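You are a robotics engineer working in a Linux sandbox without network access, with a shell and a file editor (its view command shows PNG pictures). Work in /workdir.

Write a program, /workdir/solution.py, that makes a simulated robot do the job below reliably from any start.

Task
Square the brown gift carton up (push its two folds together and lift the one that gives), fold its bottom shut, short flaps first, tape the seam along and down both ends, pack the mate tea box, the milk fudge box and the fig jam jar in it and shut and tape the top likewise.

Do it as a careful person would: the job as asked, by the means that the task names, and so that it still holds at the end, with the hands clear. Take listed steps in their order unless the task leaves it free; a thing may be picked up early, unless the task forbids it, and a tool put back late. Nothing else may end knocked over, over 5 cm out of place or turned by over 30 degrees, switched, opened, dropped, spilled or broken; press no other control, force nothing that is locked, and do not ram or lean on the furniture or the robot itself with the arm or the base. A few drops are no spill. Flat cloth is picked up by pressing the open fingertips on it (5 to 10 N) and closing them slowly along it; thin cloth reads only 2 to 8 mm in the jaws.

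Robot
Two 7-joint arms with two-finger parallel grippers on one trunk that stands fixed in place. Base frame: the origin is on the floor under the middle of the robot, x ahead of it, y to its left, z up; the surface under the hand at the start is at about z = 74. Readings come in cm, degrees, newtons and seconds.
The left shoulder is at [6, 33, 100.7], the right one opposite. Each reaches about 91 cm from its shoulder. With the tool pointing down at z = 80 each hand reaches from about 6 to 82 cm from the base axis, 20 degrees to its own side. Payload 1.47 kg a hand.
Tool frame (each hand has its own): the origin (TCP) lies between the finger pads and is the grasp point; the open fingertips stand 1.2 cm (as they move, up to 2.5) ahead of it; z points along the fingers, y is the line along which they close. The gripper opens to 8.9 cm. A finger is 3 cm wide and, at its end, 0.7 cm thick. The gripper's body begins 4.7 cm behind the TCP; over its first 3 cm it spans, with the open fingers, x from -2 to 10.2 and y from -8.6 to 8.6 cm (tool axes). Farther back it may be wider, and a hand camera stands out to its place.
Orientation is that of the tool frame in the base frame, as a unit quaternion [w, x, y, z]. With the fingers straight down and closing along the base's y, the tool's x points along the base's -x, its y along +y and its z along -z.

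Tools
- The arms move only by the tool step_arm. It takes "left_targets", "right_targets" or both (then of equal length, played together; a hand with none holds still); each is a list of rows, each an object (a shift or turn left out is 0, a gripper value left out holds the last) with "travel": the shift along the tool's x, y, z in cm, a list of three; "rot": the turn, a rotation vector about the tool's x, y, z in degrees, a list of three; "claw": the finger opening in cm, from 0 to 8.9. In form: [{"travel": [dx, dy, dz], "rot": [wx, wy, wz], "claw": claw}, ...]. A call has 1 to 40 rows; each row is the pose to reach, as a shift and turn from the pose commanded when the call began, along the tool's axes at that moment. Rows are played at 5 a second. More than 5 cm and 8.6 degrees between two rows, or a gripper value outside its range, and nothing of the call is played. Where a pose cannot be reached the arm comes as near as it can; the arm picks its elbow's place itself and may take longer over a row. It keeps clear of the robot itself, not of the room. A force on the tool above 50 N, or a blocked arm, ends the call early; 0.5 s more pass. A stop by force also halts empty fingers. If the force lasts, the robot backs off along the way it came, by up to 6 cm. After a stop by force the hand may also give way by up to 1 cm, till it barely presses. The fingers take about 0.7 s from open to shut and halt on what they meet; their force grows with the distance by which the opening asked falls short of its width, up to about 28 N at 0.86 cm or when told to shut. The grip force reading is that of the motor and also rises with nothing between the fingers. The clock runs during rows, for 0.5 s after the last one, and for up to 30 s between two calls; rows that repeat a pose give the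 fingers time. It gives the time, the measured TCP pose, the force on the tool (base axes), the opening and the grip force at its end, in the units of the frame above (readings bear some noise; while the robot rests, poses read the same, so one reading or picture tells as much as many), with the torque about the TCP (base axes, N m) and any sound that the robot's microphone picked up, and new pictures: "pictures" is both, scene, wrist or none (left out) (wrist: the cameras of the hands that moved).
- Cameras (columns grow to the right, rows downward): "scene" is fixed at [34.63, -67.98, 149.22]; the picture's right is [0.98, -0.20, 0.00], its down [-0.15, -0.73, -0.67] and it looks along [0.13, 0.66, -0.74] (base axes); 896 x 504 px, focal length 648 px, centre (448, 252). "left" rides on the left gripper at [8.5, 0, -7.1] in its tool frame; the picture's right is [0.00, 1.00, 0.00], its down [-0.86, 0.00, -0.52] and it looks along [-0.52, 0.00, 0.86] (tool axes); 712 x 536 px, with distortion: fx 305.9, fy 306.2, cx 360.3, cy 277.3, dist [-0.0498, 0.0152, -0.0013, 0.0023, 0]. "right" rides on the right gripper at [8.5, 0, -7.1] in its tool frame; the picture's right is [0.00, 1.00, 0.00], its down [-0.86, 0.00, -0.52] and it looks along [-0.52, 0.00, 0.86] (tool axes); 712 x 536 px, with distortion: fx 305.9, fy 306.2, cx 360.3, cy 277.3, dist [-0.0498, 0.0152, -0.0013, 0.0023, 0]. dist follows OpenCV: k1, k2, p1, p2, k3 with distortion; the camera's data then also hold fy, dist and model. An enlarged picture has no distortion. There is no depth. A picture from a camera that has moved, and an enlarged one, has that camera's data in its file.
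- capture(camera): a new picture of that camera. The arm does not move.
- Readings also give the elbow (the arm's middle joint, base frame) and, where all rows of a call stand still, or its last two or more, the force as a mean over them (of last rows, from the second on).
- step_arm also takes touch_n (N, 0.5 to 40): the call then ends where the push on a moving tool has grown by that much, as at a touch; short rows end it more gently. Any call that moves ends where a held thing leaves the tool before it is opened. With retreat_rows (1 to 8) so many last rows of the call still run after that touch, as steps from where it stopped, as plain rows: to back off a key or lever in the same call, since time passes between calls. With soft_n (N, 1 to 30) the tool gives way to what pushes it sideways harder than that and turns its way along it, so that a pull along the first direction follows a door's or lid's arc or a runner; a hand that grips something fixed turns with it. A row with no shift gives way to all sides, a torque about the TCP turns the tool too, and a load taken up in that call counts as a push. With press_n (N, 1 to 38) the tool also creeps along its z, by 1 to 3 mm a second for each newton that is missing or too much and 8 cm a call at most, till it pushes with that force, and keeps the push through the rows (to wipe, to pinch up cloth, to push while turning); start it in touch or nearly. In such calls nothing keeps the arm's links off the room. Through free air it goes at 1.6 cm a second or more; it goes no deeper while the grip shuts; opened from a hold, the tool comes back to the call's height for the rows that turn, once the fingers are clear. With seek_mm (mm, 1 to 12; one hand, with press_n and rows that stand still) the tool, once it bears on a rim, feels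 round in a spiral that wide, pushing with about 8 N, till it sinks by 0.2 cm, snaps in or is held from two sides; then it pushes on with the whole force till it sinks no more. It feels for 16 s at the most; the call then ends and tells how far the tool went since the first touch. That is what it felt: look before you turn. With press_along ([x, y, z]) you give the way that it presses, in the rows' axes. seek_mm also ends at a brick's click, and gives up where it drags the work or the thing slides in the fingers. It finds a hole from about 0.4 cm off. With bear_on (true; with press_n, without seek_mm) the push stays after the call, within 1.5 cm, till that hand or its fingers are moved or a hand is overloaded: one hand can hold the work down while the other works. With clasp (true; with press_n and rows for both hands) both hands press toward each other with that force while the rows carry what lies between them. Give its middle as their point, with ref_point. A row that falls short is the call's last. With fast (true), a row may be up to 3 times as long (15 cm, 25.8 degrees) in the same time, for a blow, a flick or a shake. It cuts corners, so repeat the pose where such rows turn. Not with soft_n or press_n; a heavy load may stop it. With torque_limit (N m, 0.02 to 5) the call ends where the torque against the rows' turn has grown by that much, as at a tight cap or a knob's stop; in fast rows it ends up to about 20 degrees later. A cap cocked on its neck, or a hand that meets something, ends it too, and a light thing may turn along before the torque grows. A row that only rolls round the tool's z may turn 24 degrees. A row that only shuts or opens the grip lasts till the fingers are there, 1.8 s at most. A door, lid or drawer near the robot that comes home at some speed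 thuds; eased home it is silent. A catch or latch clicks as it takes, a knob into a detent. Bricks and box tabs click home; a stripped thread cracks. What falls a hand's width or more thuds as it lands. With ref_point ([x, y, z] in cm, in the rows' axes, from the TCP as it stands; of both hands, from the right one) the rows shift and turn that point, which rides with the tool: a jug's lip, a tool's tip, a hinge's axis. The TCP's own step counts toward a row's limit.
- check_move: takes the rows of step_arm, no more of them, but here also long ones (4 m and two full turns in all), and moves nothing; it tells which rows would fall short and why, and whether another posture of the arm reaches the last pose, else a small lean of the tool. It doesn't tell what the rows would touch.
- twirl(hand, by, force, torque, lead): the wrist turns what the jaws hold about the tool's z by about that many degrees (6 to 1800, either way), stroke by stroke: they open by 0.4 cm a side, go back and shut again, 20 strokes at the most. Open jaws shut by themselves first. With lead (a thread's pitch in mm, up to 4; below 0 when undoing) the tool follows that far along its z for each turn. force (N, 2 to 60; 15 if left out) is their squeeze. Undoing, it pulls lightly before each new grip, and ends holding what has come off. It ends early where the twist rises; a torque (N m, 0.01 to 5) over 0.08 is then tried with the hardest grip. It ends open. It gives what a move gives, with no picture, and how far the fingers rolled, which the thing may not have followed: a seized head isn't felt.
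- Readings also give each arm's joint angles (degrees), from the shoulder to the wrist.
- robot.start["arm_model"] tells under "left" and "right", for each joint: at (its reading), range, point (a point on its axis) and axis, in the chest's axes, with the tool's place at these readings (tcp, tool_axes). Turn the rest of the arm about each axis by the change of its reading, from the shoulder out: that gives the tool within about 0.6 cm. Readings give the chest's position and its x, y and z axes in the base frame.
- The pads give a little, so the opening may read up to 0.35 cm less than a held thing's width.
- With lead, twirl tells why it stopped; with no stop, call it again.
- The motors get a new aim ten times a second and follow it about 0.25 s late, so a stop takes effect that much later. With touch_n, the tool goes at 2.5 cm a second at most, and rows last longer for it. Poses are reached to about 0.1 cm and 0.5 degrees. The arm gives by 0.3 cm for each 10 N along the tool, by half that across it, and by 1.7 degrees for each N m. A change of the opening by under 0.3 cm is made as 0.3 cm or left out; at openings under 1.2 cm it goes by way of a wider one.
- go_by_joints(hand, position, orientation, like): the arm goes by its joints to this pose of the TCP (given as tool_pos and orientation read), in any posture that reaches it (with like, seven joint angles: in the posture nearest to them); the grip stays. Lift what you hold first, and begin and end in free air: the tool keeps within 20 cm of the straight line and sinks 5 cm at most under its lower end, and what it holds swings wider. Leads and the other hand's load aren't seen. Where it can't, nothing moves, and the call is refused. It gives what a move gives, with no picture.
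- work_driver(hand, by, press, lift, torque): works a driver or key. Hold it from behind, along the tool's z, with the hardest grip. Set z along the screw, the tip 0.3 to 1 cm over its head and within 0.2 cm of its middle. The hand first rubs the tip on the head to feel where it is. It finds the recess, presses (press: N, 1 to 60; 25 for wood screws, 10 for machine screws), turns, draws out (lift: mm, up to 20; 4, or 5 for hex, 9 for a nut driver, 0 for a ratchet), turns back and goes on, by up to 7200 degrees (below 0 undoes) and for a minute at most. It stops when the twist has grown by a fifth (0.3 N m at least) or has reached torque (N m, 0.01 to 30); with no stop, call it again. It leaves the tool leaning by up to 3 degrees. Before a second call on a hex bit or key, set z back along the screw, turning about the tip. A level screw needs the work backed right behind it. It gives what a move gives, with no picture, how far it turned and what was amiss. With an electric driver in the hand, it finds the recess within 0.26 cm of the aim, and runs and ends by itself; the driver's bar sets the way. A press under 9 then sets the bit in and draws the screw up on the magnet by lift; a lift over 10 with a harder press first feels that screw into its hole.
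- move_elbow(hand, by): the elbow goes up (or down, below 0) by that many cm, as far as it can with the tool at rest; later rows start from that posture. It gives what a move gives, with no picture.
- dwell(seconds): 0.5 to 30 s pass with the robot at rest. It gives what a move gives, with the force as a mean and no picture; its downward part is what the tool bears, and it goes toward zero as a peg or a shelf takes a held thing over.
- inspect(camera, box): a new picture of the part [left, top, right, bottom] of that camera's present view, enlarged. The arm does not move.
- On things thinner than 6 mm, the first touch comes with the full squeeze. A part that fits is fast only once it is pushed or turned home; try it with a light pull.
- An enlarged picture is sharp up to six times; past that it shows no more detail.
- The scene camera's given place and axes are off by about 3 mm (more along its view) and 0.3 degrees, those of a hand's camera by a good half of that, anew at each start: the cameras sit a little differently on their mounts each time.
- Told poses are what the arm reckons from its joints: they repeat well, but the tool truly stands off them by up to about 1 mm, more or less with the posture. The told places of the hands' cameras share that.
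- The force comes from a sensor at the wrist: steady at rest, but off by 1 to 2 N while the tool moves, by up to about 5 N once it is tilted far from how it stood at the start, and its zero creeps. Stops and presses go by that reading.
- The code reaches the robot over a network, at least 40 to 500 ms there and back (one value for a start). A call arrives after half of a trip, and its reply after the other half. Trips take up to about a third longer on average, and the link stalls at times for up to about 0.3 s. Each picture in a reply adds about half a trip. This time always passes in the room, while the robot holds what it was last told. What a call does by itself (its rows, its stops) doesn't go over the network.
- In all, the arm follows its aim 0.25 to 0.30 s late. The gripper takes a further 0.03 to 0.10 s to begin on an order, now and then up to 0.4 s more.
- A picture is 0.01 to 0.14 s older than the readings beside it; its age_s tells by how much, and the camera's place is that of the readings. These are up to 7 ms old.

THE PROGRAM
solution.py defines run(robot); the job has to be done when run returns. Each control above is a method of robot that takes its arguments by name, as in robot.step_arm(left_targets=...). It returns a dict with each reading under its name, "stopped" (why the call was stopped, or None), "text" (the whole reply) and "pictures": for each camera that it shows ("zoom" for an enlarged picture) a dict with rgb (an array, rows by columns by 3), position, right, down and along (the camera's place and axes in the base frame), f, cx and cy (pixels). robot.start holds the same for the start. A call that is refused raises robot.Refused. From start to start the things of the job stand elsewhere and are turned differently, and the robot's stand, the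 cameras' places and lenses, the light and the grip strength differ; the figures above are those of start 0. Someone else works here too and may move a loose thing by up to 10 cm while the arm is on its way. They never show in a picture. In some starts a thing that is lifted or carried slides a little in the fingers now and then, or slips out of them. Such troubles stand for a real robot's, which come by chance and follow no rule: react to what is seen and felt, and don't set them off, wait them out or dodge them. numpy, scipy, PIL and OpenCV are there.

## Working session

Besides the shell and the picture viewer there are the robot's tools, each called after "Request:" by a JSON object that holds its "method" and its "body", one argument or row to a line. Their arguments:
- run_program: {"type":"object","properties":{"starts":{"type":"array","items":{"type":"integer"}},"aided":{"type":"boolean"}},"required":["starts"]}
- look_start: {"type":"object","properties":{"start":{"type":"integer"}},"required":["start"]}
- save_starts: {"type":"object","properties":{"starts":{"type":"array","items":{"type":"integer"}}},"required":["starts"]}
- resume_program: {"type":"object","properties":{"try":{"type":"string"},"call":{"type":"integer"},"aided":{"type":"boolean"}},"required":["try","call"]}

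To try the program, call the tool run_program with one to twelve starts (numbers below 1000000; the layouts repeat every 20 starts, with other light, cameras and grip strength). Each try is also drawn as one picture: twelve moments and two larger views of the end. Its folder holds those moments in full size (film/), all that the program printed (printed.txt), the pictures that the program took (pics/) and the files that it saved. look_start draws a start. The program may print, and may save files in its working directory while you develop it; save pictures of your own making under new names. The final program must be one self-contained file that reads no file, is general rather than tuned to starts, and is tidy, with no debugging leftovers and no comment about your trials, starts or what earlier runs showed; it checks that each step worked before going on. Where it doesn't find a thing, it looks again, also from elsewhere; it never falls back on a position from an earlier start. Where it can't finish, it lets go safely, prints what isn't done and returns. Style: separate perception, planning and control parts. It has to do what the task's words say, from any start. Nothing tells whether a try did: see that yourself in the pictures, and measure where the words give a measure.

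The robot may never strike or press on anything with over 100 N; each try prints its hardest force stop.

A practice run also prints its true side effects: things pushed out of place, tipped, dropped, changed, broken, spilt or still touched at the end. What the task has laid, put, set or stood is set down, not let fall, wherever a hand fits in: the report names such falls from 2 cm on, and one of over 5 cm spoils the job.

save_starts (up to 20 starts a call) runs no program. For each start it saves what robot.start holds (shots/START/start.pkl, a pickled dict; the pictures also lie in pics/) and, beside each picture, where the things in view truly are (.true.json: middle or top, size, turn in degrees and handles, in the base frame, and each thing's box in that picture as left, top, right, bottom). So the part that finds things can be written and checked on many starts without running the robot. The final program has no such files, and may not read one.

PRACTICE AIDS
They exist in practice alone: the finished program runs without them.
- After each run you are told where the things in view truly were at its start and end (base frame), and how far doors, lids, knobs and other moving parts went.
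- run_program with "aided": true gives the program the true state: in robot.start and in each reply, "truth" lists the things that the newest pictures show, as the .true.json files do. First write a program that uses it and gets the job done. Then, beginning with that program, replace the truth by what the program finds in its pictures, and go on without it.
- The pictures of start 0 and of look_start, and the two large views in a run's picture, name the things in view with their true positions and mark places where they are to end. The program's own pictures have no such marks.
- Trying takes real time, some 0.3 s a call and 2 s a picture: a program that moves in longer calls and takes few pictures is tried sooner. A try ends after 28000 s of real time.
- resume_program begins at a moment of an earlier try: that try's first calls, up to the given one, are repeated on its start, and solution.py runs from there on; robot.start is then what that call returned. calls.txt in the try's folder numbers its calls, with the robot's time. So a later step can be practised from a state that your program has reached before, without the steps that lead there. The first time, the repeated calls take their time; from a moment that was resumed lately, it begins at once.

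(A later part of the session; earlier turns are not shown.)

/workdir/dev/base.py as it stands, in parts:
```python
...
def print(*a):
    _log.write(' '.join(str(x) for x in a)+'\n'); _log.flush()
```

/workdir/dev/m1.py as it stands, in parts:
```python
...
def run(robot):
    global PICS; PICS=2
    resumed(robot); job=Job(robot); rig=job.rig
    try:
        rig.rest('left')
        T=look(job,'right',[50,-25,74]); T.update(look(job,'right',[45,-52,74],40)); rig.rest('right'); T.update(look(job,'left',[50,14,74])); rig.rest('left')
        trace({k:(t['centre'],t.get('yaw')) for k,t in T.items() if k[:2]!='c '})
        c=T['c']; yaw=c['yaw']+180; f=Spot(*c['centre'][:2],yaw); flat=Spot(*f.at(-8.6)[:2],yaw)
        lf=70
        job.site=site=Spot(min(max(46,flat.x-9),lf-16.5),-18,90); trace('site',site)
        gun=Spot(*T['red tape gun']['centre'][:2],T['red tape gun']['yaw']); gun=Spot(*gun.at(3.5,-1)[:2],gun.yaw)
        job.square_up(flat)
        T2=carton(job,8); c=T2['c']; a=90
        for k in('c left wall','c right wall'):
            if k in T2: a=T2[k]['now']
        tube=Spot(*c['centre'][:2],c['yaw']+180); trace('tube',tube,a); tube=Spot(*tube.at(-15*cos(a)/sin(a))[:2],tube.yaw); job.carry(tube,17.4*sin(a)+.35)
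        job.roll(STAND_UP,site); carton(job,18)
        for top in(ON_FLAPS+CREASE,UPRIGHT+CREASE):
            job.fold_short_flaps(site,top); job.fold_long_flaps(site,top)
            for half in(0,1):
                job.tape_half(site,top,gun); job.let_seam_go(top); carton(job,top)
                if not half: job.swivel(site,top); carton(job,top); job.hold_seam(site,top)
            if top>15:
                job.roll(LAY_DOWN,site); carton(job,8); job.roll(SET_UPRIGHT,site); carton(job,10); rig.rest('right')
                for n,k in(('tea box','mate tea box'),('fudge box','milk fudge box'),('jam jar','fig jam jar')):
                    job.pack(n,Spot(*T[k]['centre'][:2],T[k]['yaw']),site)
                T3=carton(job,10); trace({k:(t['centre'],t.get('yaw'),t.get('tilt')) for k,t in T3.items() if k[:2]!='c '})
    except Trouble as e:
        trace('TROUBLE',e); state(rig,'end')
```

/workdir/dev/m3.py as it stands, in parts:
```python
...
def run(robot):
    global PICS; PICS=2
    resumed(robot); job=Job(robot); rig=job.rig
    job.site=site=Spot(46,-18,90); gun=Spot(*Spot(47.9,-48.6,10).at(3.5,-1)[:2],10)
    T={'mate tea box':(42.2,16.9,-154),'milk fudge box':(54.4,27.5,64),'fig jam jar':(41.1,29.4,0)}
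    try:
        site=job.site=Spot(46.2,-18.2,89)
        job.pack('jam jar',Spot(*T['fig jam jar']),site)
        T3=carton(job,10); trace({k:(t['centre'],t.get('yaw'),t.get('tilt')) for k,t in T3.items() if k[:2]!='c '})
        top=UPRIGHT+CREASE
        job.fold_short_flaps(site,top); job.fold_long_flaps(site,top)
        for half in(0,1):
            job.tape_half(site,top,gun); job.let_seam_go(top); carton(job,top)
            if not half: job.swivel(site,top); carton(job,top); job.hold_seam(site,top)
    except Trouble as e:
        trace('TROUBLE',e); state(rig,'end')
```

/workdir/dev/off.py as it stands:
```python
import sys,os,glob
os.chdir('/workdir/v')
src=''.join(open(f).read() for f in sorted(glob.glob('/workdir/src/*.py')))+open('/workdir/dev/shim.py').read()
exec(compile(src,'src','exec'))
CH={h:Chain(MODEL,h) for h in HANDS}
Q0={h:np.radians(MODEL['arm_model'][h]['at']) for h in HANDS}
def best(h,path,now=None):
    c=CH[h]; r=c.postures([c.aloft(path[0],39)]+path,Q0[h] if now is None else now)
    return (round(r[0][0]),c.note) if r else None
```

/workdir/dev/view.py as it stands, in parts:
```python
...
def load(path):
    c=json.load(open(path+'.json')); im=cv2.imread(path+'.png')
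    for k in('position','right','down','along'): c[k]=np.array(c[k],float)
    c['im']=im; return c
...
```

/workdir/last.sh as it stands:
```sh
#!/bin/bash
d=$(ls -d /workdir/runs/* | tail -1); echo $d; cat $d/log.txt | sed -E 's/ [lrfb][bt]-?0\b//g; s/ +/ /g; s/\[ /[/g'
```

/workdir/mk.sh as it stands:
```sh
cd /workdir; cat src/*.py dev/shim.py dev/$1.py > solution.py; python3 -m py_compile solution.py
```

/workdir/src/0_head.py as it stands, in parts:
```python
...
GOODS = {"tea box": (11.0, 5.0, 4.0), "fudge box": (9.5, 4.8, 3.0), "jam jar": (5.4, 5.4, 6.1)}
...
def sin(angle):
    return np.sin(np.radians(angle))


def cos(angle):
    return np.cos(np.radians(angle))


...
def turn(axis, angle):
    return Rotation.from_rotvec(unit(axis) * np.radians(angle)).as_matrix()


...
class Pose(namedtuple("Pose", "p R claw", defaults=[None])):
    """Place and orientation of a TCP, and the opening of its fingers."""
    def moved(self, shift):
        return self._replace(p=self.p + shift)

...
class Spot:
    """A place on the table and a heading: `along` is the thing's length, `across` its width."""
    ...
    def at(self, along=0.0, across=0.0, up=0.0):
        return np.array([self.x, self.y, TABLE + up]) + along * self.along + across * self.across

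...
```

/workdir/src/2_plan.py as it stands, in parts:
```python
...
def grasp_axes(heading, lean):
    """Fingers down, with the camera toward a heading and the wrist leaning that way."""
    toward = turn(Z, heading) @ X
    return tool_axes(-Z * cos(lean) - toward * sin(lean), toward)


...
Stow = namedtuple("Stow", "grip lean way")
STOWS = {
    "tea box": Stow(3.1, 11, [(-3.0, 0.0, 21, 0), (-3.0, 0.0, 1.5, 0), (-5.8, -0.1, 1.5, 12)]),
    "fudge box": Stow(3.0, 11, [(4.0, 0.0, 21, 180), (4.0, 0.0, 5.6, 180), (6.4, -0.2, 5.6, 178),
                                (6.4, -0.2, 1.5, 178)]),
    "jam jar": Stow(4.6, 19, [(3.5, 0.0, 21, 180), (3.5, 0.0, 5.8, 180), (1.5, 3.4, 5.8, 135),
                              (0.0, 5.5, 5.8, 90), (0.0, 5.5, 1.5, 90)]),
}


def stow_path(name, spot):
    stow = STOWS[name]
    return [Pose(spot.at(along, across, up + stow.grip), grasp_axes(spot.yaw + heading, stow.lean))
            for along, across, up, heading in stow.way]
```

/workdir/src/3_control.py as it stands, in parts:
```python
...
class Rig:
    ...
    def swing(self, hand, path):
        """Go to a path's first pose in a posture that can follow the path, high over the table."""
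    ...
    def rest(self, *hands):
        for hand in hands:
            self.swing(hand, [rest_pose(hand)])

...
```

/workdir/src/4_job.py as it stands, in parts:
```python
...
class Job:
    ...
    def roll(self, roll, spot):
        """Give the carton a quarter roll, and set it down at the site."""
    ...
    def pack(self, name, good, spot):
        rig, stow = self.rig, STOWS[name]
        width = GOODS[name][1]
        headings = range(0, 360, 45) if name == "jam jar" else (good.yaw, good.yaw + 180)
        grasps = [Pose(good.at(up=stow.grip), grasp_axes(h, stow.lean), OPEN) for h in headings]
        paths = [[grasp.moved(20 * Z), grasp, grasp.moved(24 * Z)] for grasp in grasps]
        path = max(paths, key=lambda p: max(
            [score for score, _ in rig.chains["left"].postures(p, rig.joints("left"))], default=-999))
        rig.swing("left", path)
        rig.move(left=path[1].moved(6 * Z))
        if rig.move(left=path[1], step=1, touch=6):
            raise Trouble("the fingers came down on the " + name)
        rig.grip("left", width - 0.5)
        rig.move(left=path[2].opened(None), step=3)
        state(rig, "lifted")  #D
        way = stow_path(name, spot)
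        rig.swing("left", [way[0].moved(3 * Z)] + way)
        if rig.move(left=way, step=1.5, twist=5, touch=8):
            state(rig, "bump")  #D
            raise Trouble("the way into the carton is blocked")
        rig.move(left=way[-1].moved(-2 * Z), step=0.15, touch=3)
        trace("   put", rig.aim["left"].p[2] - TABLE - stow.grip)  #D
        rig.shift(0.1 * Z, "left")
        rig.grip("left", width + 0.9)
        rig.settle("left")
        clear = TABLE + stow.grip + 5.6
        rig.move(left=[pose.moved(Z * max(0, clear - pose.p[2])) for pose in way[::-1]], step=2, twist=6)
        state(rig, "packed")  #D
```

```bash
cd /workdir; cat > v/t.py <<'E'
exec(open('/workdir/dev/off.py').read())
from scipy.optimize import differential_evolution
def boxpts(x,y,z): return [[a,b,c] for a in x for b in y for c in z]
def handpts(gap):
    g=gap/2; L=np.interp(gap,[0,5.5,8.9],[5,7.4,8.6])
    return np.array(boxpts((-1.5,1.5),(-g-1.3,g+1.3),(1.5,-1.5))+boxpts((-1.6,1.6),(-L,L),(-6.7,))+boxpts((-1.6,1.6),(-g-4,g+4),(-3.3,))+boxpts((-3.7,3.7),(-5,5),(-15,))+boxpts((-5.4,),(-2,2),(-8,-11.6))+boxpts((7.5,11),(-1.3,1.3),(-6.3,-9.7)))
HL,HS=11.8,8.35
def rect(c,h,l,w):
    u=np.array([cos(h),sin(h)]);v=np.array([-u[1],u[0]]); return np.array([c+a*l/2*u+b*w/2*v for a,b in((1,1),(1,-1),(-1,-1),(-1,1))])
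def circ(c,r): return c+r*np.array([[cos(a),sin(a)] for a in range(0,360,30)])
def sep(A,B):
    best=-99
    for P in(A,B):
        e=np.roll(P,-1,0)-P; n=np.stack([e[:,1],-e[:,0]],1); n/=np.linalg.norm(n,axis=1)[:,None]
        a=A@n.T;b=B@n.T; best=max(best,np.maximum(a.min(0)-b.max(0),b.min(0)-a.max(0)).max())
    return best
# frame: u along seam (+y), v = toward robot; heading from seam toward robot
def ev(x,show=False):
    cl=[];placed=[];pen=0
    for i,n in enumerate(GOODS):
        s,a,h,lean,off=x[5*i:5*i+5]; l,w,t=GOODS[n]; off=off*(i<2)
        R=grasp_axes(h,lean); grip=(3.1,3.0,4.6)[i]; p=np.array([s,-a,grip+.72])
        P=p+handpts(w+.9)@R.T; Q=P[P[:,2]<19]
        soft=np.clip((Q[:,2]-10.3)*.06,0,.5)
        c1=min((HL-abs(Q[:,0])+soft).min(),(HS-abs(Q[:,1])+soft).min())
        c=p[:2]+off*np.array([cos(h),sin(h)])
        O=rect(c,h,l,w) if i<2 else circ(c,2.75)
        c2=min((HL-abs(O[:,0])).min(),(HS-abs(O[:,1])).min())
        F=rect(p[:2],h,3.4,w+.9+2.6)
        c3=min([9]+[min(sep(O,B),sep(F,B)+(1.0 if (i==2 and j==1) else .3*(i==2))) for j,B in enumerate(placed)])
        placed.append(O); cl+=[c1,c2,c3]
        wr=p-24.7*R[:,2]; d=np.linalg.norm([49-wr[1]-6,-21+wr[0]-33,74+wr[2]+6-100.7]); pen+=max(0,d-67.5)*.3+.002*abs(lean)+.01*abs(off)
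        if show: print(n,np.round([s,a,h,lean,off],1),np.round([c1,c2,c3],2),round(d,1))
    cl=np.array(cl)
    return np.log(np.exp(-8*cl).sum())/8+pen
if __name__=='__main__':
  for seed in range(int(sys.argv[1]),int(sys.argv[2])):
    b=[(-9,9),(-6,6),(40,370),(-15,22),(-2.5,2.5)]*3
    r=differential_evolution(ev,b,seed=seed,maxiter=250,popsize=10,tol=1e-4,polish=False,strategy='best1bin',recombination=.9)
    r=minimize(ev,r.x,method='Nelder-Mead',bounds=b,options=dict(maxfev=4000,adaptive=True))
    print(seed,round(-r.fun,2)); ev(r.x,True); sys.stdout.flush()
E
export OMP_NUM_THREADS=1; (timeout 500 python3 v/t.py 0 5 > v/o1.txt & timeout 500 python3 v/t.py 5 10 > v/o2.txt; wait); cat v/o1.txt v/o2.txt
```

```text
0 0.19
tea box [  5.6   0.7 213.5  -1.2   2.5] [0.54 1.12 9.  ] 65.2
fudge box [ -3.1  -1.3 333.2  20.7  -2.5] [0.81 1.12 0.85] 67.5
jam jar [  3.7  -5.  270.   14.5   0. ] [0.37 0.6  0.58] 67.5
1 0.19
tea box [ -2.5  -0.8 161.  -15.    2.5] [0.53 0.93 9.  ] 67.5
fudge box [  5.6   0.1 161.    1.7  -0.3] [0.73 0.57 0.56] 65.6
jam jar [ 1.9  5.  90.  14.4  0. ] [0.37 0.61 0.74] 67.4
2 0.11
tea box [ -2.4  -0.3 179.2 -15.    2.5] [0.51 1.34 9.  ] 66.2
fudge box [  5.8  -0.2 175.5   0.   -0.4] [0.58 0.74 0.67] 65.0
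jam jar [ 1.8  5.1 75.3 17.3  0. ] [0.27 0.46 0.49] 65.5
3 0.29
tea box [  5.6  -0.5 146.5   0.    0.8] [0.68 0.91 9.  ] 64.9
fudge box [ -3.7   0.1 225.9 -11.7   2.4] [0.63 1.38 0.95] 67.5
jam jar [ 1.9  4.1 64.7 12.4  0. ] [0.42 1.5  0.65] 65.9
4 0.24
tea box [-5.4  2.  40.  17.3  0.3] [0.71 0.85 9.  ] 67.5
fudge box [  5.7   0.7 213.2   0.    0. ] [0.54 0.81 0.73] 65.6
jam jar [  3.6  -4.9 270.   14.    0. ] [0.36 0.67 0.61] 67.5
5 0.17
tea box [ -5.8  -0.  360.   19.3  -0. ] [0.79 0.5  9.  ] 67.5
fudge box [  4.6  -1.4 303.4  -5.3  -0.3] [0.43 1.41 0.51] 64.8
jam jar [ 1.9  5.  90.  14.4 -0. ] [0.37 0.61 0.66] 67.4
6 0.16
tea box [ -5.4   0.  360.5  18.2  -0. ] [0.8  0.91 9.  ] 67.5
fudge box [  4.3   1.4 139.9   6.   -2.4] [0.65 0.46 0.8 ] 67.5
jam jar [  3.8  -5.1 270.   15.    0. ] [0.38 0.53 0.48] 67.5
7 0.16
tea box [  4.9   0.8 138.9   0.   -0.9] [0.8  0.51 9.  ] 66.3
fudge box [ -4.7   0.3 229.7 -14.   -0. ] [0.35 2.23 0.53] 67.5
jam jar [ 0.5  4.5 67.  15.   0. ] [0.38 1.06 0.49] 66.4
8 0.04
tea box [ -4.9   0.4 230.5 -14.5   0. ] [0.3 1.5 9. ] 67.5
fudge box [  4.5   3.6 119.7  10.5   1.2] [0.47 0.4  0.43] 67.5
jam jar [  8.5  -0.4 180.   14.6   0. ] [0.3  0.52 0.37] 67.5
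9 0.17
tea box [  2.2  -0.9 216.8   0.6  -2.5] [0.52 0.67 9.  ] 67.5
fudge box [ -3.4   1.4 216.8 -15.    2.5] [0.61 0.65 0.58] 66.5
jam jar [  4.5   4.5 113.   15.   -0. ] [0.38 1.06 0.52] 67.1
```

```bash
cd /workdir; cat > v/t2.py <<'E'
exec(open('/workdir/dev/off.py').read())
import json,pickle
ALL={}
for s in range(20):
    T={}
    for f in glob.glob('/workdir/shots/%d/**/*.true.json'%s,recursive=True):
        t=json.load(open(f)); t=t['things'] if isinstance(t,dict) else t
        T.update({x['name']:x for x in t})
    o=''
    G=[T.get(k) for k in('mate tea box','milk fudge box','fig jam jar')]
    for g in G:
        if g: o+=' (%4.1f %4.1f %4d) d%2.0f'%(*g['centre'][:2],g['yaw'],np.hypot(g['centre'][0]-6,g['centre'][1]-33))
        else: o+=' -'
    c=T['brown gift carton']; f=Spot(*c['centre'][:2],c['yaw']+180).at(-8.6)
    print(s,o,'| flat',f[:2].round(),c['yaw']+180, [k for k in T if 'carton' not in k and k not in('mate tea box','milk fudge box','fig jam jar')], T.get('red tape gun',{}).get('centre'))
E
python3 v/t2.py
```

```text
0  (42.2 16.9 -154) d40 (54.4 27.5   64) d49 (41.1 29.4  -80) d35 | flat [ 45. -14.] 70.0 [] None
1  (60.3 11.2  132) d59 (46.7 13.6  -18) d45 (70.1 -3.4 -109) d74 | flat [ 57. -25.] 108.0 [] None
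2  (42.3 16.2 -124) d40 (53.6 19.9 -122) d49 (54.3  3.1  -73) d57 | flat [ 40. -19.] 102.0 [] None
3  (34.6  9.1   20) d37 (56.4 11.9  -72) d55 (46.4 11.6    8) d46 | flat [ 42. -23.] 99.0 [] None
4  (32.4  7.2   96) d37 (62.1  5.2  -92) d63 (55.0 21.2 -141) d50 | flat [ 44. -24.] 120.0 ['leaflet', 'red tape gun'] [47.9, -58.6, 76.9]
5  (49.5 15.6  128) d47 (63.8  7.6 -148) d63 (33.6  8.4  157) d37 | flat [ 54. -24.] 92.0 [] None
6  (60.3 10.8  -65) d59 (60.1 26.9  -85) d54 (50.9 21.8 -102) d46 | flat [ 57. -18.] 83.0 [] None
7  (71.8 16.6 -176) d68 (72.4  8.0    5) d71 (61.0  7.3 -173) d61 | flat [ 58. -21.] 94.0 [] None
8  (51.0 11.0   18) d50 (65.5  2.7  150) d67 (32.8  7.4   49) d37 | flat [ 49. -27.] 82.0 [] None
9  (45.6 13.9  -87) d44 (63.5 12.4  152) d61 (25.4 14.3   69) d27 | flat [ 44. -20.] 91.0 ['leaflet', 'red tape gun'] [42.9, -53.6, 76.9]
10  (37.0 13.2  146) d37 (50.6 14.7   85) d48 (25.1  9.2  -97) d31 | flat [ 33. -20.] 88.0 ['leaflet'] None
11  (43.1 26.8  136) d38 (52.7 11.9    7) d51 (38.6 14.4  -42) d38 | flat [ 45. -14.] 72.0 ['leaflet'] None
12  (52.0  7.8 -151) d52 (67.6  8.8  106) d66 (45.2 18.7 -174) d42 | flat [ 44. -22.] 99.0 [] None
13  (49.7 14.3 -119) d48 (41.5 27.9  -17) d36 (29.4  9.6   44) d33 | flat [ 39. -19.] 111.0 [] None
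14  (52.4 26.3  174) d47 (72.0 14.3  -52) d69 (41.8 14.2 -138) d40 | flat [ 49. -14.] 96.0 [] None
15  (55.3 10.8  107) d54 (67.5 12.9    9) d65 (35.2 18.6  154) d33 | flat [ 48. -17.] 90.0 [] None
16  (33.9 18.9 -176) d31 (49.1 13.5  172) d47 (39.3  6.2    6) d43 | flat [ 38. -26.] 91.0 [] None
17  (35.4 15.7  104) d34 (61.4 15.6    8) d58 (48.7  6.6 -147) d50 | flat [ 45. -23.] 94.0 [] None
18  (41.8 12.4  -98) d41 (52.7 16.3  145) d50 (28.4 14.6   78) d29 | flat [ 46. -20.] 92.0 [] None
19  (32.7 18.9 -116) d30 (55.8 27.6  120) d50 (35.0 30.3  148) d29 | flat [ 42. -15.] 118.0 ['leaflet'] None
```

```bash
cd /workdir; sed -i 's/b=\[(-9,9),(-6,6),(40,370),(-15,22),(-2.5,2.5)\]\*3/b=[(-9,9),(-6,6),(40,370),(8,22),(0,1e-6)]*3/; s/49-wr\[1\]-6,-21+wr\[0\]-33/48-wr[1]-6,-20+wr[0]-33/' v/t.py; export OMP_NUM_THREADS=1; (timeout 560 python3 v/t.py 0 8 > v/o1.txt & timeout 560 python3 v/t.py 8 16 > v/o2.txt; wait); cat v/o1.txt v/o2.txt | paste - - - - | sed -E 's/ +/ /g; s/(tea box|fudge box|jam jar)//g' | sort -k2 -n -r | head -8
```

```text
8 0.25	 [ -5.6 -0. 360. 14.7 0. ] [0.81 0.67 9. ] 67.5	 [ 5.8 -0.2 212.8 8. 0. ] [0.86 0.67 0.68] 66.9	 [ 2.2 -5. 270. 14.3 0. ] [0.37 0.63 0.76] 67.2
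7 0.25	 [ 5.3 -1.4 221.3 8. 0. ] [0.83 0.68 9. ] 66.5	 [-6. 2.5 44.7 16.6 0. ] [0.56 0.74 0.74] 67.3	 [ -0. -4.5 293.2 14.7 0. ] [0.39 1.11 0.64] 67.1
2 0.25	 [ -5.6 -0. 360. 14.7 0. ] [0.81 0.67 9. ] 67.5	 [ 5.8 0.1 147.2 8. 0. ] [0.84 0.66 0.68] 64.7	 [ 2.3 5. 90. 14.3 0. ] [0.37 0.63 0.77] 65.7
13 0.25	 [ -5.6 -0. 360. 14.7 0. ] [0.81 0.67 9. ] 67.5	 [ 5.8 0.1 147.2 8. 0. ] [0.85 0.66 0.68] 64.7	 [ 2.2 5. 90. 14.3 0. ] [0.37 0.64 0.76] 65.7
6 0.22	 [ -5.3 0.3 370. 12.9 0. ] [0.66 0.65 9. ] 67.5	 [ 5.9 -2.1 222.3 12.6 0. ] [0.65 0.75 0.66] 67.5	 [ 1.4 5. 90. 14.5 0. ] [0.37 0.59 0.68] 66.3
3 0.22	 [ -5.3 -0.3 350.2 15.6 0. ] [0.67 0.7 9. ] 67.5	 [ 5.9 2.4 135.8 15.3 0. ] [0.6 0.78 0.71] 65.6	 [ 1.8 -5. 270. 14.3 0. ] [0.37 0.62 0.68] 67.5
0 0.22	 [ -5.6 0.1 360. 14.6 0. ] [0.76 0.72 9. ] 67.5	 [ 5.9 2.4 135. 14.5 0. ] [0.59 0.89 0.87] 65.6	 [ 2. -5. 270. 14.7 0. ] [0.37 0.57 0.6 ] 67.4
11 0.21	 [ -5.1 -1. 335.5 19.9 0. ] [0.8 0.7 9. ] 67.5	 [ 6. 2.4 135.8 16. 0. ] [0.59 0.74 0.69] 65.7	 [ 1.7 -4.9 270. 14. 0. ] [0.36 0.67 0.76] 67.5
```

```bash
cd /workdir; cat > v/t3.py <<'E'
exec(open('/workdir/v/t.py').read().split("if __name__")[0])
HL,HS=11.95,8.5
def clear(n,s,a,up,h,lean,final):
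    i=list(GOODS).index(n); l,w,t=GOODS[n]; R=grasp_axes(h,lean); p=np.array([s,-a,(3.1,3.0,4.6)[i]+up])
    P=p+handpts(w+(.9 if final else 0))@R.T; Q=P[P[:,2]<19.5]
    O=rect(p[:2],h,l,w) if i<2 else circ(p[:2],2.75)
    Q=np.vstack([Q[:,:2],O])
    return np.array([HL-Q[:,0].max(),HL+Q[:,0].min(),HS-Q[:,1].max(),HS+Q[:,1].min()])
for n,lean,hs,up in(('tea box',13,(0,15,30),1.5),('fudge box',8,(147,160,180),5.6),('jam jar',15,(35,45,135,150,165),5.8)):
    for h in hs:
        c=clear(n,0,0,up,h,lean,1); s=(c[0]-c[1])/2; a=-(c[2]-c[3])/2
        print(n,h,round(s,1),round(a,1),clear(n,s,a,up,h,lean,1).round(1))
for k in np.linspace(0,1,7):
    x=np.array([5,2,5.8,150])*(1-k)+k*np.array([2.2,5.1,5.8,90]); print(x.round(1),clear('jam jar',*x,15,1).round(1))
E
python3 v/t3.py
```

```text
tea box 0 -3.7 -0.0 [2.7 2.7 1.  1. ]
tea box 15 -3.4 0.4 [2.6 2.6 0.8 0.8]
tea box 30 -2.9 0.8 [3.  3.  1.2 1.2]
fudge box 147 2.8 0.6 [3.8 3.8 1.3 1.3]
fudge box 160 3.3 0.3 [3.3 3.3 0.9 0.9]
fudge box 180 3.7 -0.0 [3.5 3.5 1.  1. ]
jam jar 35 -3.4 1.2 [3.9 3.9 1.1 1.1]
jam jar 45 -2.3 2.3 [4.1 4.1 0.6 0.6]
jam jar 135 2.3 2.3 [4.1 4.1 0.6 0.6]
jam jar 150 3.9 0.9 [3.9 3.9 1.1 1.1]
jam jar 165 5.0 0.4 [4.  4.  0.7 0.7]
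[  5.    2.    5.8 150. ] [ 2.8  4.9  2.2 -0.1]
[  4.5   2.5   5.8 140. ] [2.3 5.6 1.6 0.1]
[  4.1   3.    5.8 130. ] [2.  6.6 0.6 0.3]
[  3.6   3.6   5.8 120. ] [1.8 7.3 0.  0.8]
[  3.1   4.1   5.8 110. ] [ 1.7  6.7 -0.2  1.2]
[  2.7   4.6   5.8 100. ] [ 1.8  6.5 -0.1  1.2]
[ 2.2  5.1  5.8 90. ] [2.1 6.5 0.5 0.7]
```

```bash
cd /workdir; python3 - <<'E'
s=open('src/2_plan.py').read()
i=s.index('STOWS = {')
s=s[:i]+'''STOWS = {
    "tea box": Stow(3.1, 13, [(-2.6, 0.0, 13, 0), (-2.6, 0.0, 1.5, 0), (-5.7, 0.0, 1.5, 0)]),
    "fudge box": Stow(3.0, 8, [(4.2, 0.6, 13, 147), (4.2, 0.6, 5.6, 147), (5.9, 0.1, 5.6, 147),
                               (5.9, 0.1, 1.5, 147)]),
    "jam jar": Stow(4.6, 15, [(-1.2, 1.3, 13, 35), (-1.2, 1.3, 5.8, 35), (0.5, 3.3, 5.8, 52),
                              (1.5, 4.9, 5.8, 72), (2.2, 5.1, 5.8, 90), (2.2, 5.1, 1.5, 90)]),
}


def stow_path(name, spot):
    """Over the flaps the hand leans toward its shoulder, which lengthens its reach."""
    stow = STOWS[name]
    path = [Pose(spot.at(along, across, up + stow.grip), grasp_axes(spot.yaw + heading, stow.lean))
            for along, across, up, heading in stow.way]
    return [Pose(path[0].p + 8.5 * Z, turn(-X - Y, 9) @ path[0].R)] + path
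'''
open('src/2_plan.py','w').write(s)
s=open('src/4_job.py').read()
s=s.replace("rig.swing(\"left\", [way[0].moved(3 * Z)] + way)","rig.swing(\"left\", way)")
open('src/4_job.py','w').write(s)
E
cat > v/t2.py <<'E'
exec(open('/workdir/dev/off.py').read())
for n in GOODS:
  for x,y in((39,-14),(39,-21),(46,-18),(46,-21),(49,-18),(49.5,-21)):
    site=Spot(x,y,90); w=stow_path(n,site)
    print(n,x,y,w[0].R[:,2].round(2) if x==46 else '', best('left',w))
E
python3 v/t2.py
```

```text
tea box 39 -14  (-8, '[ 0.  0. -3.  0.  0. -0. -1.  0.] dip0 [ 60.  -5.  -5. 102.   6.  63. 142.] [ 59.  36.  -3. 102.  16.  33. 134.]')
tea box 39 -21  (-10, '[-1.  0. -5.  0.  0. -0. -1.  0.] dip0 [ 57.  -5.   1. 102.   5.  63. 146.] [ 58.  46.   2.  84.   8.  39. 143.]')
tea box 46 -18 [ 0.11 -0.33 -0.94] (-10, '[ 0.  0. -6.  0.  0. -0. -1.  0.] dip0 [ 48.  -5.   3. 102.   8.  64. 138.] [ 51.  49.   3.  78.   8.  43. 137.]')
tea box 46 -21 [ 0.11 -0.33 -0.94] (-11, '[ 0.  0. -7. -0.  0. -0. -1.  0.] dip0 [ 48.  -5.   4. 102.   8.  64. 140.] [ 52.  55.   4.  68.   6.  47. 140.]')
tea box 49 -18  (-11, '[ 0.  0. -6.  0.  0. -0. -1.  0.] dip0 [ 48.  -5.   1. 102.   9.  64. 136.] [ 50.  53.   1.  71.  10.  46. 134.]')
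tea box 49.5 -21  (-18, '[ 0.  0. -8. -6.  0. -0. -1.  0.] dip0 [ 48.  -5.   2. 102.   8.  64. 137.] [ 51.  61.   2.  57.   8.  52. 137.]')
fudge box 39 -14  (-6, '[ 0.  0. -2.  0.  0. -0. -1.  0.] dip0 [ 61.  -5.  -5.  97. -10.  82. -65.] [ 59.  28.  -6. 112.  -7.  44. -64.]')
fudge box 39 -21  (-7, '[ 0.  0. -4.  0.  0. -0. -1.  0.] dip0 [ 62.  -5.  -3.  97. -10.  83. -62.] [ 60.  37.  -3.  96.  -7.  51. -60.]')
fudge box 46 -18 [ 0.19  0.01 -0.98] (-7, '[ 0.  0. -4.  0.  0. -0. -1.  0.] dip0 [ 60.  -5.  -7.  97.  -9.  81. -69.] [ 56.  40.  -7.  91.  -4.  52. -70.]')
fudge box 46 -21 [ 0.19  0.01 -0.98] (-9, '[ 0.  0. -5. -0.  0. -0. -1.  0.] dip0 [ 60.  -5.  -6.  97.  -9.  82. -67.] [ 57.  44.  -6.  83.  -4.  55. -68.]')
fudge box 49 -18  (-8, '[ 0.  0. -5.  0.  0. -0. -1.  0.] dip0 [ 51.  -5.  -1.  97.  -9.  81. -71.] [ 50.  43.  -2.  85.  -8.  54. -69.]')
fudge box 49.5 -21  (-14, '[ 0.  0. -6. -5.  0. -0. -1.  0.] dip0 [ 50.  -5.   1.  97.  -9.  81. -70.] [ 50.  49.   1.  75. -10.  59. -68.]')
jam jar 39 -14  (-91, '[-13.   0.  -4.   0.   0.  -0. -14.   0.] dip9 [ -31.   32.  108.  101.  -43.   69. -153.] [ 11.  42.  50. 105. -59.  51. -89.]')
jam jar 39 -21  (-53, '[-45.   0.  -4.   0.   0.  -0.  -2.   0.] dip0 [  55.   -4.    4.  104.   -3.   57. -175.] [  69.   40.  -15.   93.   -5.   40. -118.]')
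jam jar 46 -18 [ 0.25 -0.32 -0.91] (-100, '[-16.   0.  -6.   0.   0.  -0. -15.   0.] dip10 [ -33.   35.  108.  101.  -44.   70. -155.] [ 17.  54.  47.  84. -59.  58. -98.]')
jam jar 46 -21 [ 0.25 -0.32 -0.91] (-99, '[-16.   0.  -7.   0.   0.  -0. -14.   0.] dip9 [ -32.   34.  108.  101.  -43.   69. -154.] [ 24.  57.  44.  76. -57.  60. -99.]')
jam jar 49 -18  (-107, '[-31.   0.  -6.  -3.   0.  -0. -14.   0.] dip8 [ -41.   26.  107.  102.  -33.   64. -164.] [  25.   52.   34.   78.  -48.   54. -106.]')
jam jar 49.5 -21  (-100, '[-42. -11. -15.   0.   0.  -0. -24.   0.] dip0 [-164.  -95.  -28.   99. -117.  136. -147.] [-155. -114.  -45.   69. -149.  112. -114.]')
```

```bash
cd /workdir; cat > v/t2.py <<'E'
exec(open('/workdir/dev/off.py').read())
F=STOWS['fudge box'];J=STOWS['jam jar']
mir=lambda S:S._replace(way=[(s,-a,u,360-h) for s,a,u,h in S.way])
alt=J._replace(way=[(2.5,1.0,13,148),(2.5,1.0,5.8,148),(2.3,3.3,5.8,128),(2.2,4.9,5.8,108),(2.2,5.1,5.8,90),(2.2,5.1,1.5,90)])
for n,S in(('fudge box',mir(F)),('jam jar',mir(J)),('jam jar',alt)):
  STOWS[n]=S
  for x,y in((39,-14),(46,-18),(46,-21),(49,-18),(49.5,-21)):
    site=Spot(x,y,90); w=stow_path(n,site)
    print(n,x,y, best('left',w))
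E
python3 v/t2.py
```

```text
fudge box 39 -14 (-6, '[ 0.  0. -3.  0.  0. -0. -1.  0.] dip0 [52. -4.  2. 95. -2. 88. -3.] [ 50.  30.   1. 106.  -2.  52.  -4.]')
fudge box 46 -18 (-8, '[ 0.  0. -5.  0.  0. -0. -1.  0.] dip0 [51. -4.  0. 95. -2. 88. -6.] [49. 44. -0. 83. -1. 61. -7.]')
fudge box 46 -21 (-13, '[ 0.  0. -6. -4.  0. -0. -1.  0.] dip0 [51. -4.  1. 95. -2. 88. -5.] [50. 49.  1. 74. -2. 65. -5.]')
fudge box 49 -18 (-12, '[ 0.  0. -5. -3.  0. -0. -1.  0.] dip0 [50. -4. -1. 95. -2. 88. -8.] [ 48.  48.  -1.  76.  -1.  64. -10.]')
fudge box 49.5 -21 (-21, '[  0.   0.  -7. -11.   0.  -0.  -1.   0.] dip0 [50. -4. -0. 95. -2. 88. -7.] [49. 54. -0. 64. -1. 69. -8.]')
jam jar 39 -14 (-7, '[ 0.  0. -3.  0.  0. -0. -2.  0.] dip0 [ 58.  -5.  -6. 100.  13.  72. 103.] [ 51.  30.   3. 105.  13.  56.  45.]')
jam jar 46 -18 (-10, '[ 0.  0. -5.  0.  0. -0. -2.  0.] dip0 [ 46.  -5.   2. 100.  15.  73. 100.] [42. 44. 11. 82.  4. 65. 49.]')
jam jar 46 -21 (-11, '[ 0.  0. -6. -1.  0. -0. -2.  0.] dip0 [ 58.  -5.  -7. 100.  14.  72. 102.] [50. 48.  2. 72. 11. 69. 47.]')
jam jar 49 -18 (-10, '[ 0.  0. -5. -0.  0. -0. -2.  0.] dip0 [ 46.  -5.   1. 100.  15.  73.  98.] [42. 48. 10. 74.  4. 68. 47.]')
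jam jar 49.5 -21 (-17, '[ 0.  0. -7. -6.  0. -0. -2.  0.] dip0 [ 46.  -5.   2. 100.  15.  73.  99.] [44. 55. 11. 62.  3. 73. 49.]')
jam jar 39 -14 (-7, '[ 0.  0. -3.  0.  0. -0. -3.  0.] dip0 [ 59.  -5.   0.  97. -16.  86. -61.] [  47.   30.    6.  108.  -26.   35. -108.]')
jam jar 46 -18 (-11, '[ 0.  0. -5. -2.  0. -0. -3.  0.] dip0 [ 58.  -5.  -2.  97. -16.  85. -64.] [  45.   43.    7.   87.  -24.   43. -114.]')
jam jar 46 -21 (-19, '[ 0.  0. -6. -8.  0. -0. -3.  0.] dip0 [ 58.  -5.  -1.  97. -16.  85. -63.] [  46.   47.    8.   79.  -24.   47. -113.]')
jam jar 49 -18 (-16, '[ 0.  0. -6. -6.  0. -0. -3.  0.] dip0 [ 57.  -5.  -3.  98. -16.  84. -66.] [  44.   46.    6.   80.  -22.   45. -118.]')
jam jar 49.5 -21 (-30, '[  0.   0.  -8. -18.   0.  -0.  -2.   0.] dip0 [ 57.  -5.  -3.  97. -16.  84. -65.] [  45.   52.    7.   70.  -22.   50. -118.]')
```

```bash
cd /workdir; python3 - <<'E'
s=open('src/2_plan.py').read()
i=s.index('    "fudge box": Stow'); j=s.index('}\n\n\ndef stow_path')
s=s[:i]+'''    "fudge box": Stow(3.0, 8, [(4.2, -0.6, 13, 213), (4.2, -0.6, 5.6, 213), (5.9, -0.1, 5.6, 213),
                               (5.9, -0.1, 1.5, 213)]),
    "jam jar": Stow(4.6, 15, [(-1.2, -1.3, 13, 325), (-1.2, -1.3, 5.8, 325), (0.5, -3.3, 5.8, 308),
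                              (1.5, -4.9, 5.8, 288), (2.2, -5.1, 5.8, 270), (2.2, -5.1, 1.5, 270)]),
'''+s[j:]
open('src/2_plan.py','w').write(s)
s=open('dev/m3.py').read()
s=s.replace("        job.pack('jam jar',Spot(*T['fig jam jar']),site)\n","""        rig.rest('right')
        for n,k in(('tea box','mate tea box'),('fudge box','milk fudge box'),('jam jar','fig jam jar')):
            job.pack(n,Spot(*T[k]),site)
""")
open('dev/m3.py','w').write(s)
E
sh mk.sh m3
```

```text
(no output)
```

Request:
{"method": "resume_program", "body": {
  "try": "031_start0",
  "call": 431,
  "aided": true
}}

```text
start 0: the program ran to its end; ended at 1051 s after 251 calls; force stops 0; side effects: none; picture: runs/033_start0/film.png
truly, at the start (base frame, cm): brown gift carton middle [47.9, -6.2, 74.2], turned -110.0 degrees; mate tea box middle [42.2, 16.9, 76.0], turned -154.0 degrees; brown gift carton inside top [43.7, -4.7, 82.8], turned -110.0 degrees; milk fudge box middle [54.4, 27.5, 75.5], turned 64.0 degrees; fig jam jar middle [41.1, 29.4, 77.0], turned -80.0 degrees; brown gift carton back bottom flap middle [33.4, -19.1, 75.2], turned to 0.0 degrees (shut 90.0, open 0.0); brown gift carton back wall middle [42.2, -22.2, 75.2], turned to 178.0 degrees (shut 90.0, open 0.0); brown gift carton right bottom flap middle [32.6, -22.5, 74.5], turned to -0.0 degrees (shut 90.0, open 0.0); brown gift carton front bottom flap middle [39.1, -3.1, 74.2], turned to 0.0 degrees (shut 90.0, open 0.0); brown gift carton right wall middle [41.0, -25.6, 74.5], turned to 2.0 degrees (shut 90.0, open 0.0); brown gift carton left bottom flap middle [40.7, 0.1, 74.9], turned to 0.0 degrees (shut 90.0, open 0.0); brown gift carton left wall middle [49.1, -2.9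, 74.9], turned to 2.0 degrees (shut 90.0, open 0.0); brown gift carton back top flap middle [51.0, -25.4, 75.2], turned to 0.0 degrees (shut 90.0, open 0.0); brown gift carton right top flap middle [49.5, -28.6, 74.5], turned to -0.0 degrees (shut 90.0, open 0.0); brown gift carton front top flap middle [56.8, -9.4, 74.2], turned to 0.0 degrees (shut 90.0, open 0.0); brown gift carton left top flap middle [57.6, -6.0, 74.9], turned to 0.0 degrees (shut 90.0, open 0.0)
truly, at the end (base frame, cm): brown gift carton middle [54.8, -18.4, 79.2], turned -92.0 degrees; mate tea box middle [46.2, -12.5, 76.7], turned 87.0 degrees; milk fudge box middle [46.2, -24.2, 76.2], turned 121.0 degrees; fig jam jar middle [51.1, -20.1, 77.6], turned 99.0 degrees; brown gift carton back top flap middle [41.8, -18.3, 84.3], turned to 90.2 degrees (shut 90.0, open 0.0); brown gift carton front top flap middle [50.5, -18.3, 84.3], turned to 90.2 degrees (shut 90.0, open 0.0); brown gift carton right top flap middle [45.8, -26.1, 83.9], turned to 89.9 degrees (shut 90.0, open 0.0); brown gift carton left top flap middle [46.5, -10.4, 83.9], turned to 89.9 degrees (shut 90.0, open 0.0); brown gift carton back wall middle [37.5, -18.1, 79.2], turned to 91.1 degrees (shut 90.0, open 0.0); brown gift carton right wall middle [45.7, -30.4, 79.2], turned to 88.9 degrees (shut 90.0, open 0.0); brown gift carton left wall middle [46.6, -6.1, 79.2], turned to 88.9 degrees (shut 90.0, open 0.0); brown gift carton back bottom flap middle [41.8, -18.3, 74.2], turned to 90.0 degrees (shut 90.0, open 0.0); brown gift carton right bottom flap middle [45.8, -26.1, 74.5], turned to 89.7 degrees (shut 90.0, open 0.0); brown gift carton left bottom flap middle [46.5, -10.4, 74.5], turned to 89.7 degrees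 (shut 90.0, open 0.0); brown gift carton front bottom flap middle [50.5, -18.3, 74.2], turned to 90.0 degrees (shut 90.0, open 0.0)
truly, parts that move: brown gift carton back bottom flap turns from 90 (shut) to 0 (open) degrees: 0 at the start, -1 to 90.3 on the way, 90 at the end; brown gift carton back wall turns from 90 (shut) to 0 (open) degrees: 178 at the start, 90.3 to 178 on the way, 91.1 at the end; brown gift carton right bottom flap turns from 90 (shut) to 0 (open) degrees: -0 at the start, -0 to 116.7 on the way, 89.7 at the end; brown gift carton front bottom flap turns from 90 (shut) to 0 (open) degrees: 0 at the start, 0 to 90.3 on the way, 90 at the end; brown gift carton right wall turns from 90 (shut) to 0 (open) degrees: 2 at the start, 2 to 89.7 on the way, 88.9 at the end; brown gift carton left bottom flap turns from 90 (shut) to 0 (open) degrees: 0 at the start, 0 to 117.2 on the way, 89.7 at the end; brown gift carton left wall turns from 90 (shut) to 0 (open) degrees: 2 at the start, 2 to 89.7 on the way, 88.9 at the end; brown gift carton back top flap turns from 90 (shut) to 0 (open) degrees: 0 at the start, -0.7 to 90.3 on the way, 90.2 at the end
```

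```bash
cd /workdir; ./last.sh | sed -E 's/RW89 BW91 LW89 //; s/lb90 rb90 fb90 bb90 //' | cut -c1-250
```

```text
/workdir/runs/033_start0
lifted t656 L F[1. -0.1 -1. ] g4.92 R F[-0.8 -0.8 -0.1] g8.87 rb90 fb90 bb90 ft1 bt1 | [37.5, -18.1, 79.2] y89.0 t90
 put 0.7199999999999931
packed t680 L F[0.2 -0.4 0.1] g5.87 R F[-0.9 -1. 0.1] g8.87 ft1 bt1 | [37.5, -18.1, 79.2] y89.0 t90
lifted t695 L F[0.6 0.2 -1.6] g4.67 R F[-0.9 -0.9 0.1] g8.87 RW89 LW89 ft1 bt1 | [37.5, -18.1, 79.2] y89.0 t90
 put 0.75
packed t718 L F[0.4 -0.2 -0.5] g5.64 R F[-0.9 -0.9 0.3] g8.87 ft1 bt1 | [37.5, -18.1, 79.2] y89.0 t90
lifted t734 L F[1. -0.2 -2.3] g5.32 R F[-0.7 -0.9 0.2] g8.87 RW89 LW89 ft1 bt1 | [37.5, -18.1, 79.2] y89.0 t90
 put 0.6999999999999975
packed t763 L F[0.9 -0.4 0. ] g6.23 R F[-0.9 -1.4 0.4] g8.87 ft1 bt1 | [37.5, -18.1, 79.2] y89.0 t90
 carton ft1 bt1 | [37.5, -18.1, 79.2] y89.0 t90 {'name': 'brown gift carton inside', 'top': [46.2, -18.2, 74.8], 'size': [22.8, 15.8], 'yaw': 89.0}
{'c': ([37.5, -18.1, 79.2], 89.0, 90), 'mate tea box': ([46.3, -23.8, 76.7], -91.0, 0), 'milk fudge box': ([46.0, -12.1, 76.2], -58.0, 0), 'fig jam jar': ([41.2, -16.2, 77.6], -80.0, 5)}
shorts t795 L F[1.4 0. 3.6] g0.00 R F[-0.2 -1.1 4.5] g0.00 lt117 rt112 ft1 bt1 | [37.5, -18.1, 79.2] y89.0 t90
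shorts rest t804 L F[0.9 -0.3 -0.6] g0.00 R F[-0.6 -1.4 0.8] g0.00 lb90 rb90 bb90 lt69 rt66 ft1 bt1 | [37.5, -18.1, 79.2] y89.0 t90
long t820 L F[0.7 -0.1 0. ] g0.00 R F[-1.7 -1.8 3.9] g8.87 lt91 rt91 ft1 | [37.5, -18.1, 79.2] y89.0 t90
long t825 L F[-0.7 -0.3 5.4] g0.00 R F[-1.1 -1.1 3. ] g8.87 lt91 rt91 ft41 | [37.5, -18.1, 79.2] y89.0 t90
long t832 L F[2.3 -0.7 3.7] g0.00 R F[-0.8 -1.6 0.8] g8.87 lt90 rt90 ft89 | [37.5, -18.1, 79.2] y89.0 t90
long t841 L F[-0.3 0.1 4.5] g0.00 R F[-1. -1.6 0.7] g8.87 lt90 rt90 ft90 | [37.5, -18.1, 79.2] y89.0 t90
long t851 L F[-0.1 -0.6 4. ] g0.00 R F[-1. 0.3 4.3] g0.00 lt90 rt90 ft90 bt90 | [37.5, -18.1, 79.2] y89.0 t90
held t859 L F[-0.9 3.7 11.3] g0.00 R F[-0.6 -1.3 0.2] g0.00 lt90 rt90 ft90 bt90 | [37.5, -18.1, 79.2] y89.0 t90
gun t882 L F[-1.4 3.6 11.7] g0.00 R F[-0.9 -2. -3.7] g2.20 lt90 rt90 ft90 bt90 | [37.5, -18.1, 79.2] y89.0 t90
 found [-0.13 -9.76 1.21] [-0.4 0. 1.9]
 found [-0.11 -13.38 -5.29] [0.4 -0.2 0.2]
 wall -5.2 1.2 6.3 2.2 [-1.1 3.4 11.5]
 wall -5.2 1.23 6.0 2.2 [-1.4 3.6 11.5]
 wall -3.0 1.29 6.1 2.24 [-1.1 3.7 11.6]
 wall -0.6 1.34 6.4 2.24 [-1.2 3.6 11.7]
 top -10.8 0.7 [0.2 -0.9 10.3] 2.2 [-1. 3.1 11.2]
 top -10.6 0.6 [0.4 -0.5 8.3] 2.2 [-0.8 3.3 11.3]
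 top -8.6 0.58 [0.1 -0.5 8.9] 2.2 [-0.9 3. 11.1]
 top -6.6 0.54 [0.1 -0.2 9.1] 2.2 [-0.9 3.1 11.2]
 top -4.6 0.49 [0.5 -0.5 9. ] 2.2 [-0.7 3. 11.2]
 top -2.6 0.45 [1. -0.8 8.7] 2.2 [-1. 2.8 11.2]
 top -0.6 0.41 [0.5 -0.8 10. ] 2.2 [-0.8 2.9 11. ]
 top 1.4 0.32 [0.4 0.3 8.8] 2.2 [-0.8 2.7 11. ]
 top 3.4 0.29 [0.5 -0.9 10. ] 2.2 [-0.8 3. 11.1]
 gun down [0.04 -0.1 0.07] [68.5, -43.2, -122.1, 160.4, -23.5, -21.3, -53.5]
 carton lt90 rt90 ft90 bt90 | [37.5, -18.1, 79.2] y89.0 t90 None
 squeezed -0.56 10.8
 set down [array([-0.6 , 0.31, 0.05]), array([0.37, -0.62, 0.59])] [-1.9 0.4 0.2] [0.6 -1.8 0.4]
stroke t995 L F[0.2 -0.1 0.1] g6.95 R F[-1.2 -1.8 0.3] g6.99 lt90 rt90 ft90 bt90 | [41.1, -25.4, 79.2] y144.0 t90
 squeezed -0.45 9.4
 set down [array([-0.53, 0.21, 0.24]), array([0.38, -0.31, 0.74])] [-1.5 0.4 0.2] [0.3 -1.9 0.7]
stroke t1017 L F[-0.2 -0.1 0.2] g6.95 R F[-1.4 -1.9 0.3] g6.99 lt90 rt90 ft90 bt90 | [53.3, -23.1, 79.2] y-125.0 t90
 squeezed -0.44 9.1
 set down [array([0.24, 0.5 , 0.37]), array([0.01, -0.62, 0.49])] [0.2 1.8 -0.2] [-1.1 -3. 0.4]
stroke t1036 L F[0.6 0.1 0.1] g6.95 R F[-0.9 -1.7 0.9] g6.99 lt90 rt90 ft90 bt90 | [54.8, -18.4, 79.2] y-92.0 t90
 carton lt90 rt90 ft90 bt90 | [54.8, -18.4, 79.2] y-92.0 t90 None
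 refused it found no way there; nothing moved
 refused it found no way there; nothing moved
 refused it found no way there; nothing moved
 refused it found no way there; nothing moved
TROUBLE the left arm cannot reach what it has to
end t1050 L F[0.4 -0.1 0.1] g8.87 R F[-1.3 -1.8 0.4] g8.87 lt90 rt90 ft90 bt90 | [54.8, -18.4, 79.2] y-92.0 t90
```

```bash
cd /workdir
python3 - <<'E'
from PIL import Image
import glob
W=Image.new('RGB',(5*356,4*268))
for s in range(20):
    f=glob.glob('/workdir/shots/%d/**/*right.png'%s,recursive=True)[0]
    W.paste(Image.open(f).resize((356,268),Image.LANCZOS),(s%5*356,s//5*268))
W.save('/workdir/v/a.png')
E
python3 -c "
import pickle
for s in range(0,20,3):
    d=pickle.load(open('/workdir/shots/%d/start.pkl'%s,'rb')); print(d['left_tool_pos'],d['right_tool_pos'],d['chest position'],d['chest axes'][0],d['arm_model']['left']['point'][0])"
```

```text
[38.88, 25.06, 109.1] [36.65, -13.73, 108.67] [0.01, 0.01, 100.7] [1.0, 0.0004, 0.0] [6.0, 33.0, 0.0]
[45.28, 9.42, 103.98] [41.78, -19.93, 106.43] [-0.01, 0.0, 100.71] [1.0, 0.0004, 0.0] [6.0, 33.0, 0.0]
[36.97, 12.77, 109.3] [36.38, -14.5, 109.21] [-0.0, 0.0, 100.71] [1.0, 0.0004, 0.0] [6.0, 33.0, 0.0]
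[36.23, 14.83, 109.07] [55.04, -31.49, 102.81] [-0.0, -0.01, 100.71] [1.0, 0.0004, 0.0] [6.0, 33.0, 0.0]
[43.96, 14.49, 103.43] [40.42, -22.57, 104.72] [-0.01, 0.01, 100.7] [1.0, 0.0004, 0.0] [6.0, 33.0, 0.0]
[41.07, 21.32, 107.4] [42.49, -18.35, 104.54] [0.0, -0.02, 100.7] [1.0, 0.0004, 0.0] [6.0, 33.0, 0.0]
[43.7, 15.2, 100.29] [35.93, -15.62, 109.91] [0.01, -0.01, 100.69] [1.0, 0.0, 0.0] [6.0, 33.0, 0.0]
```

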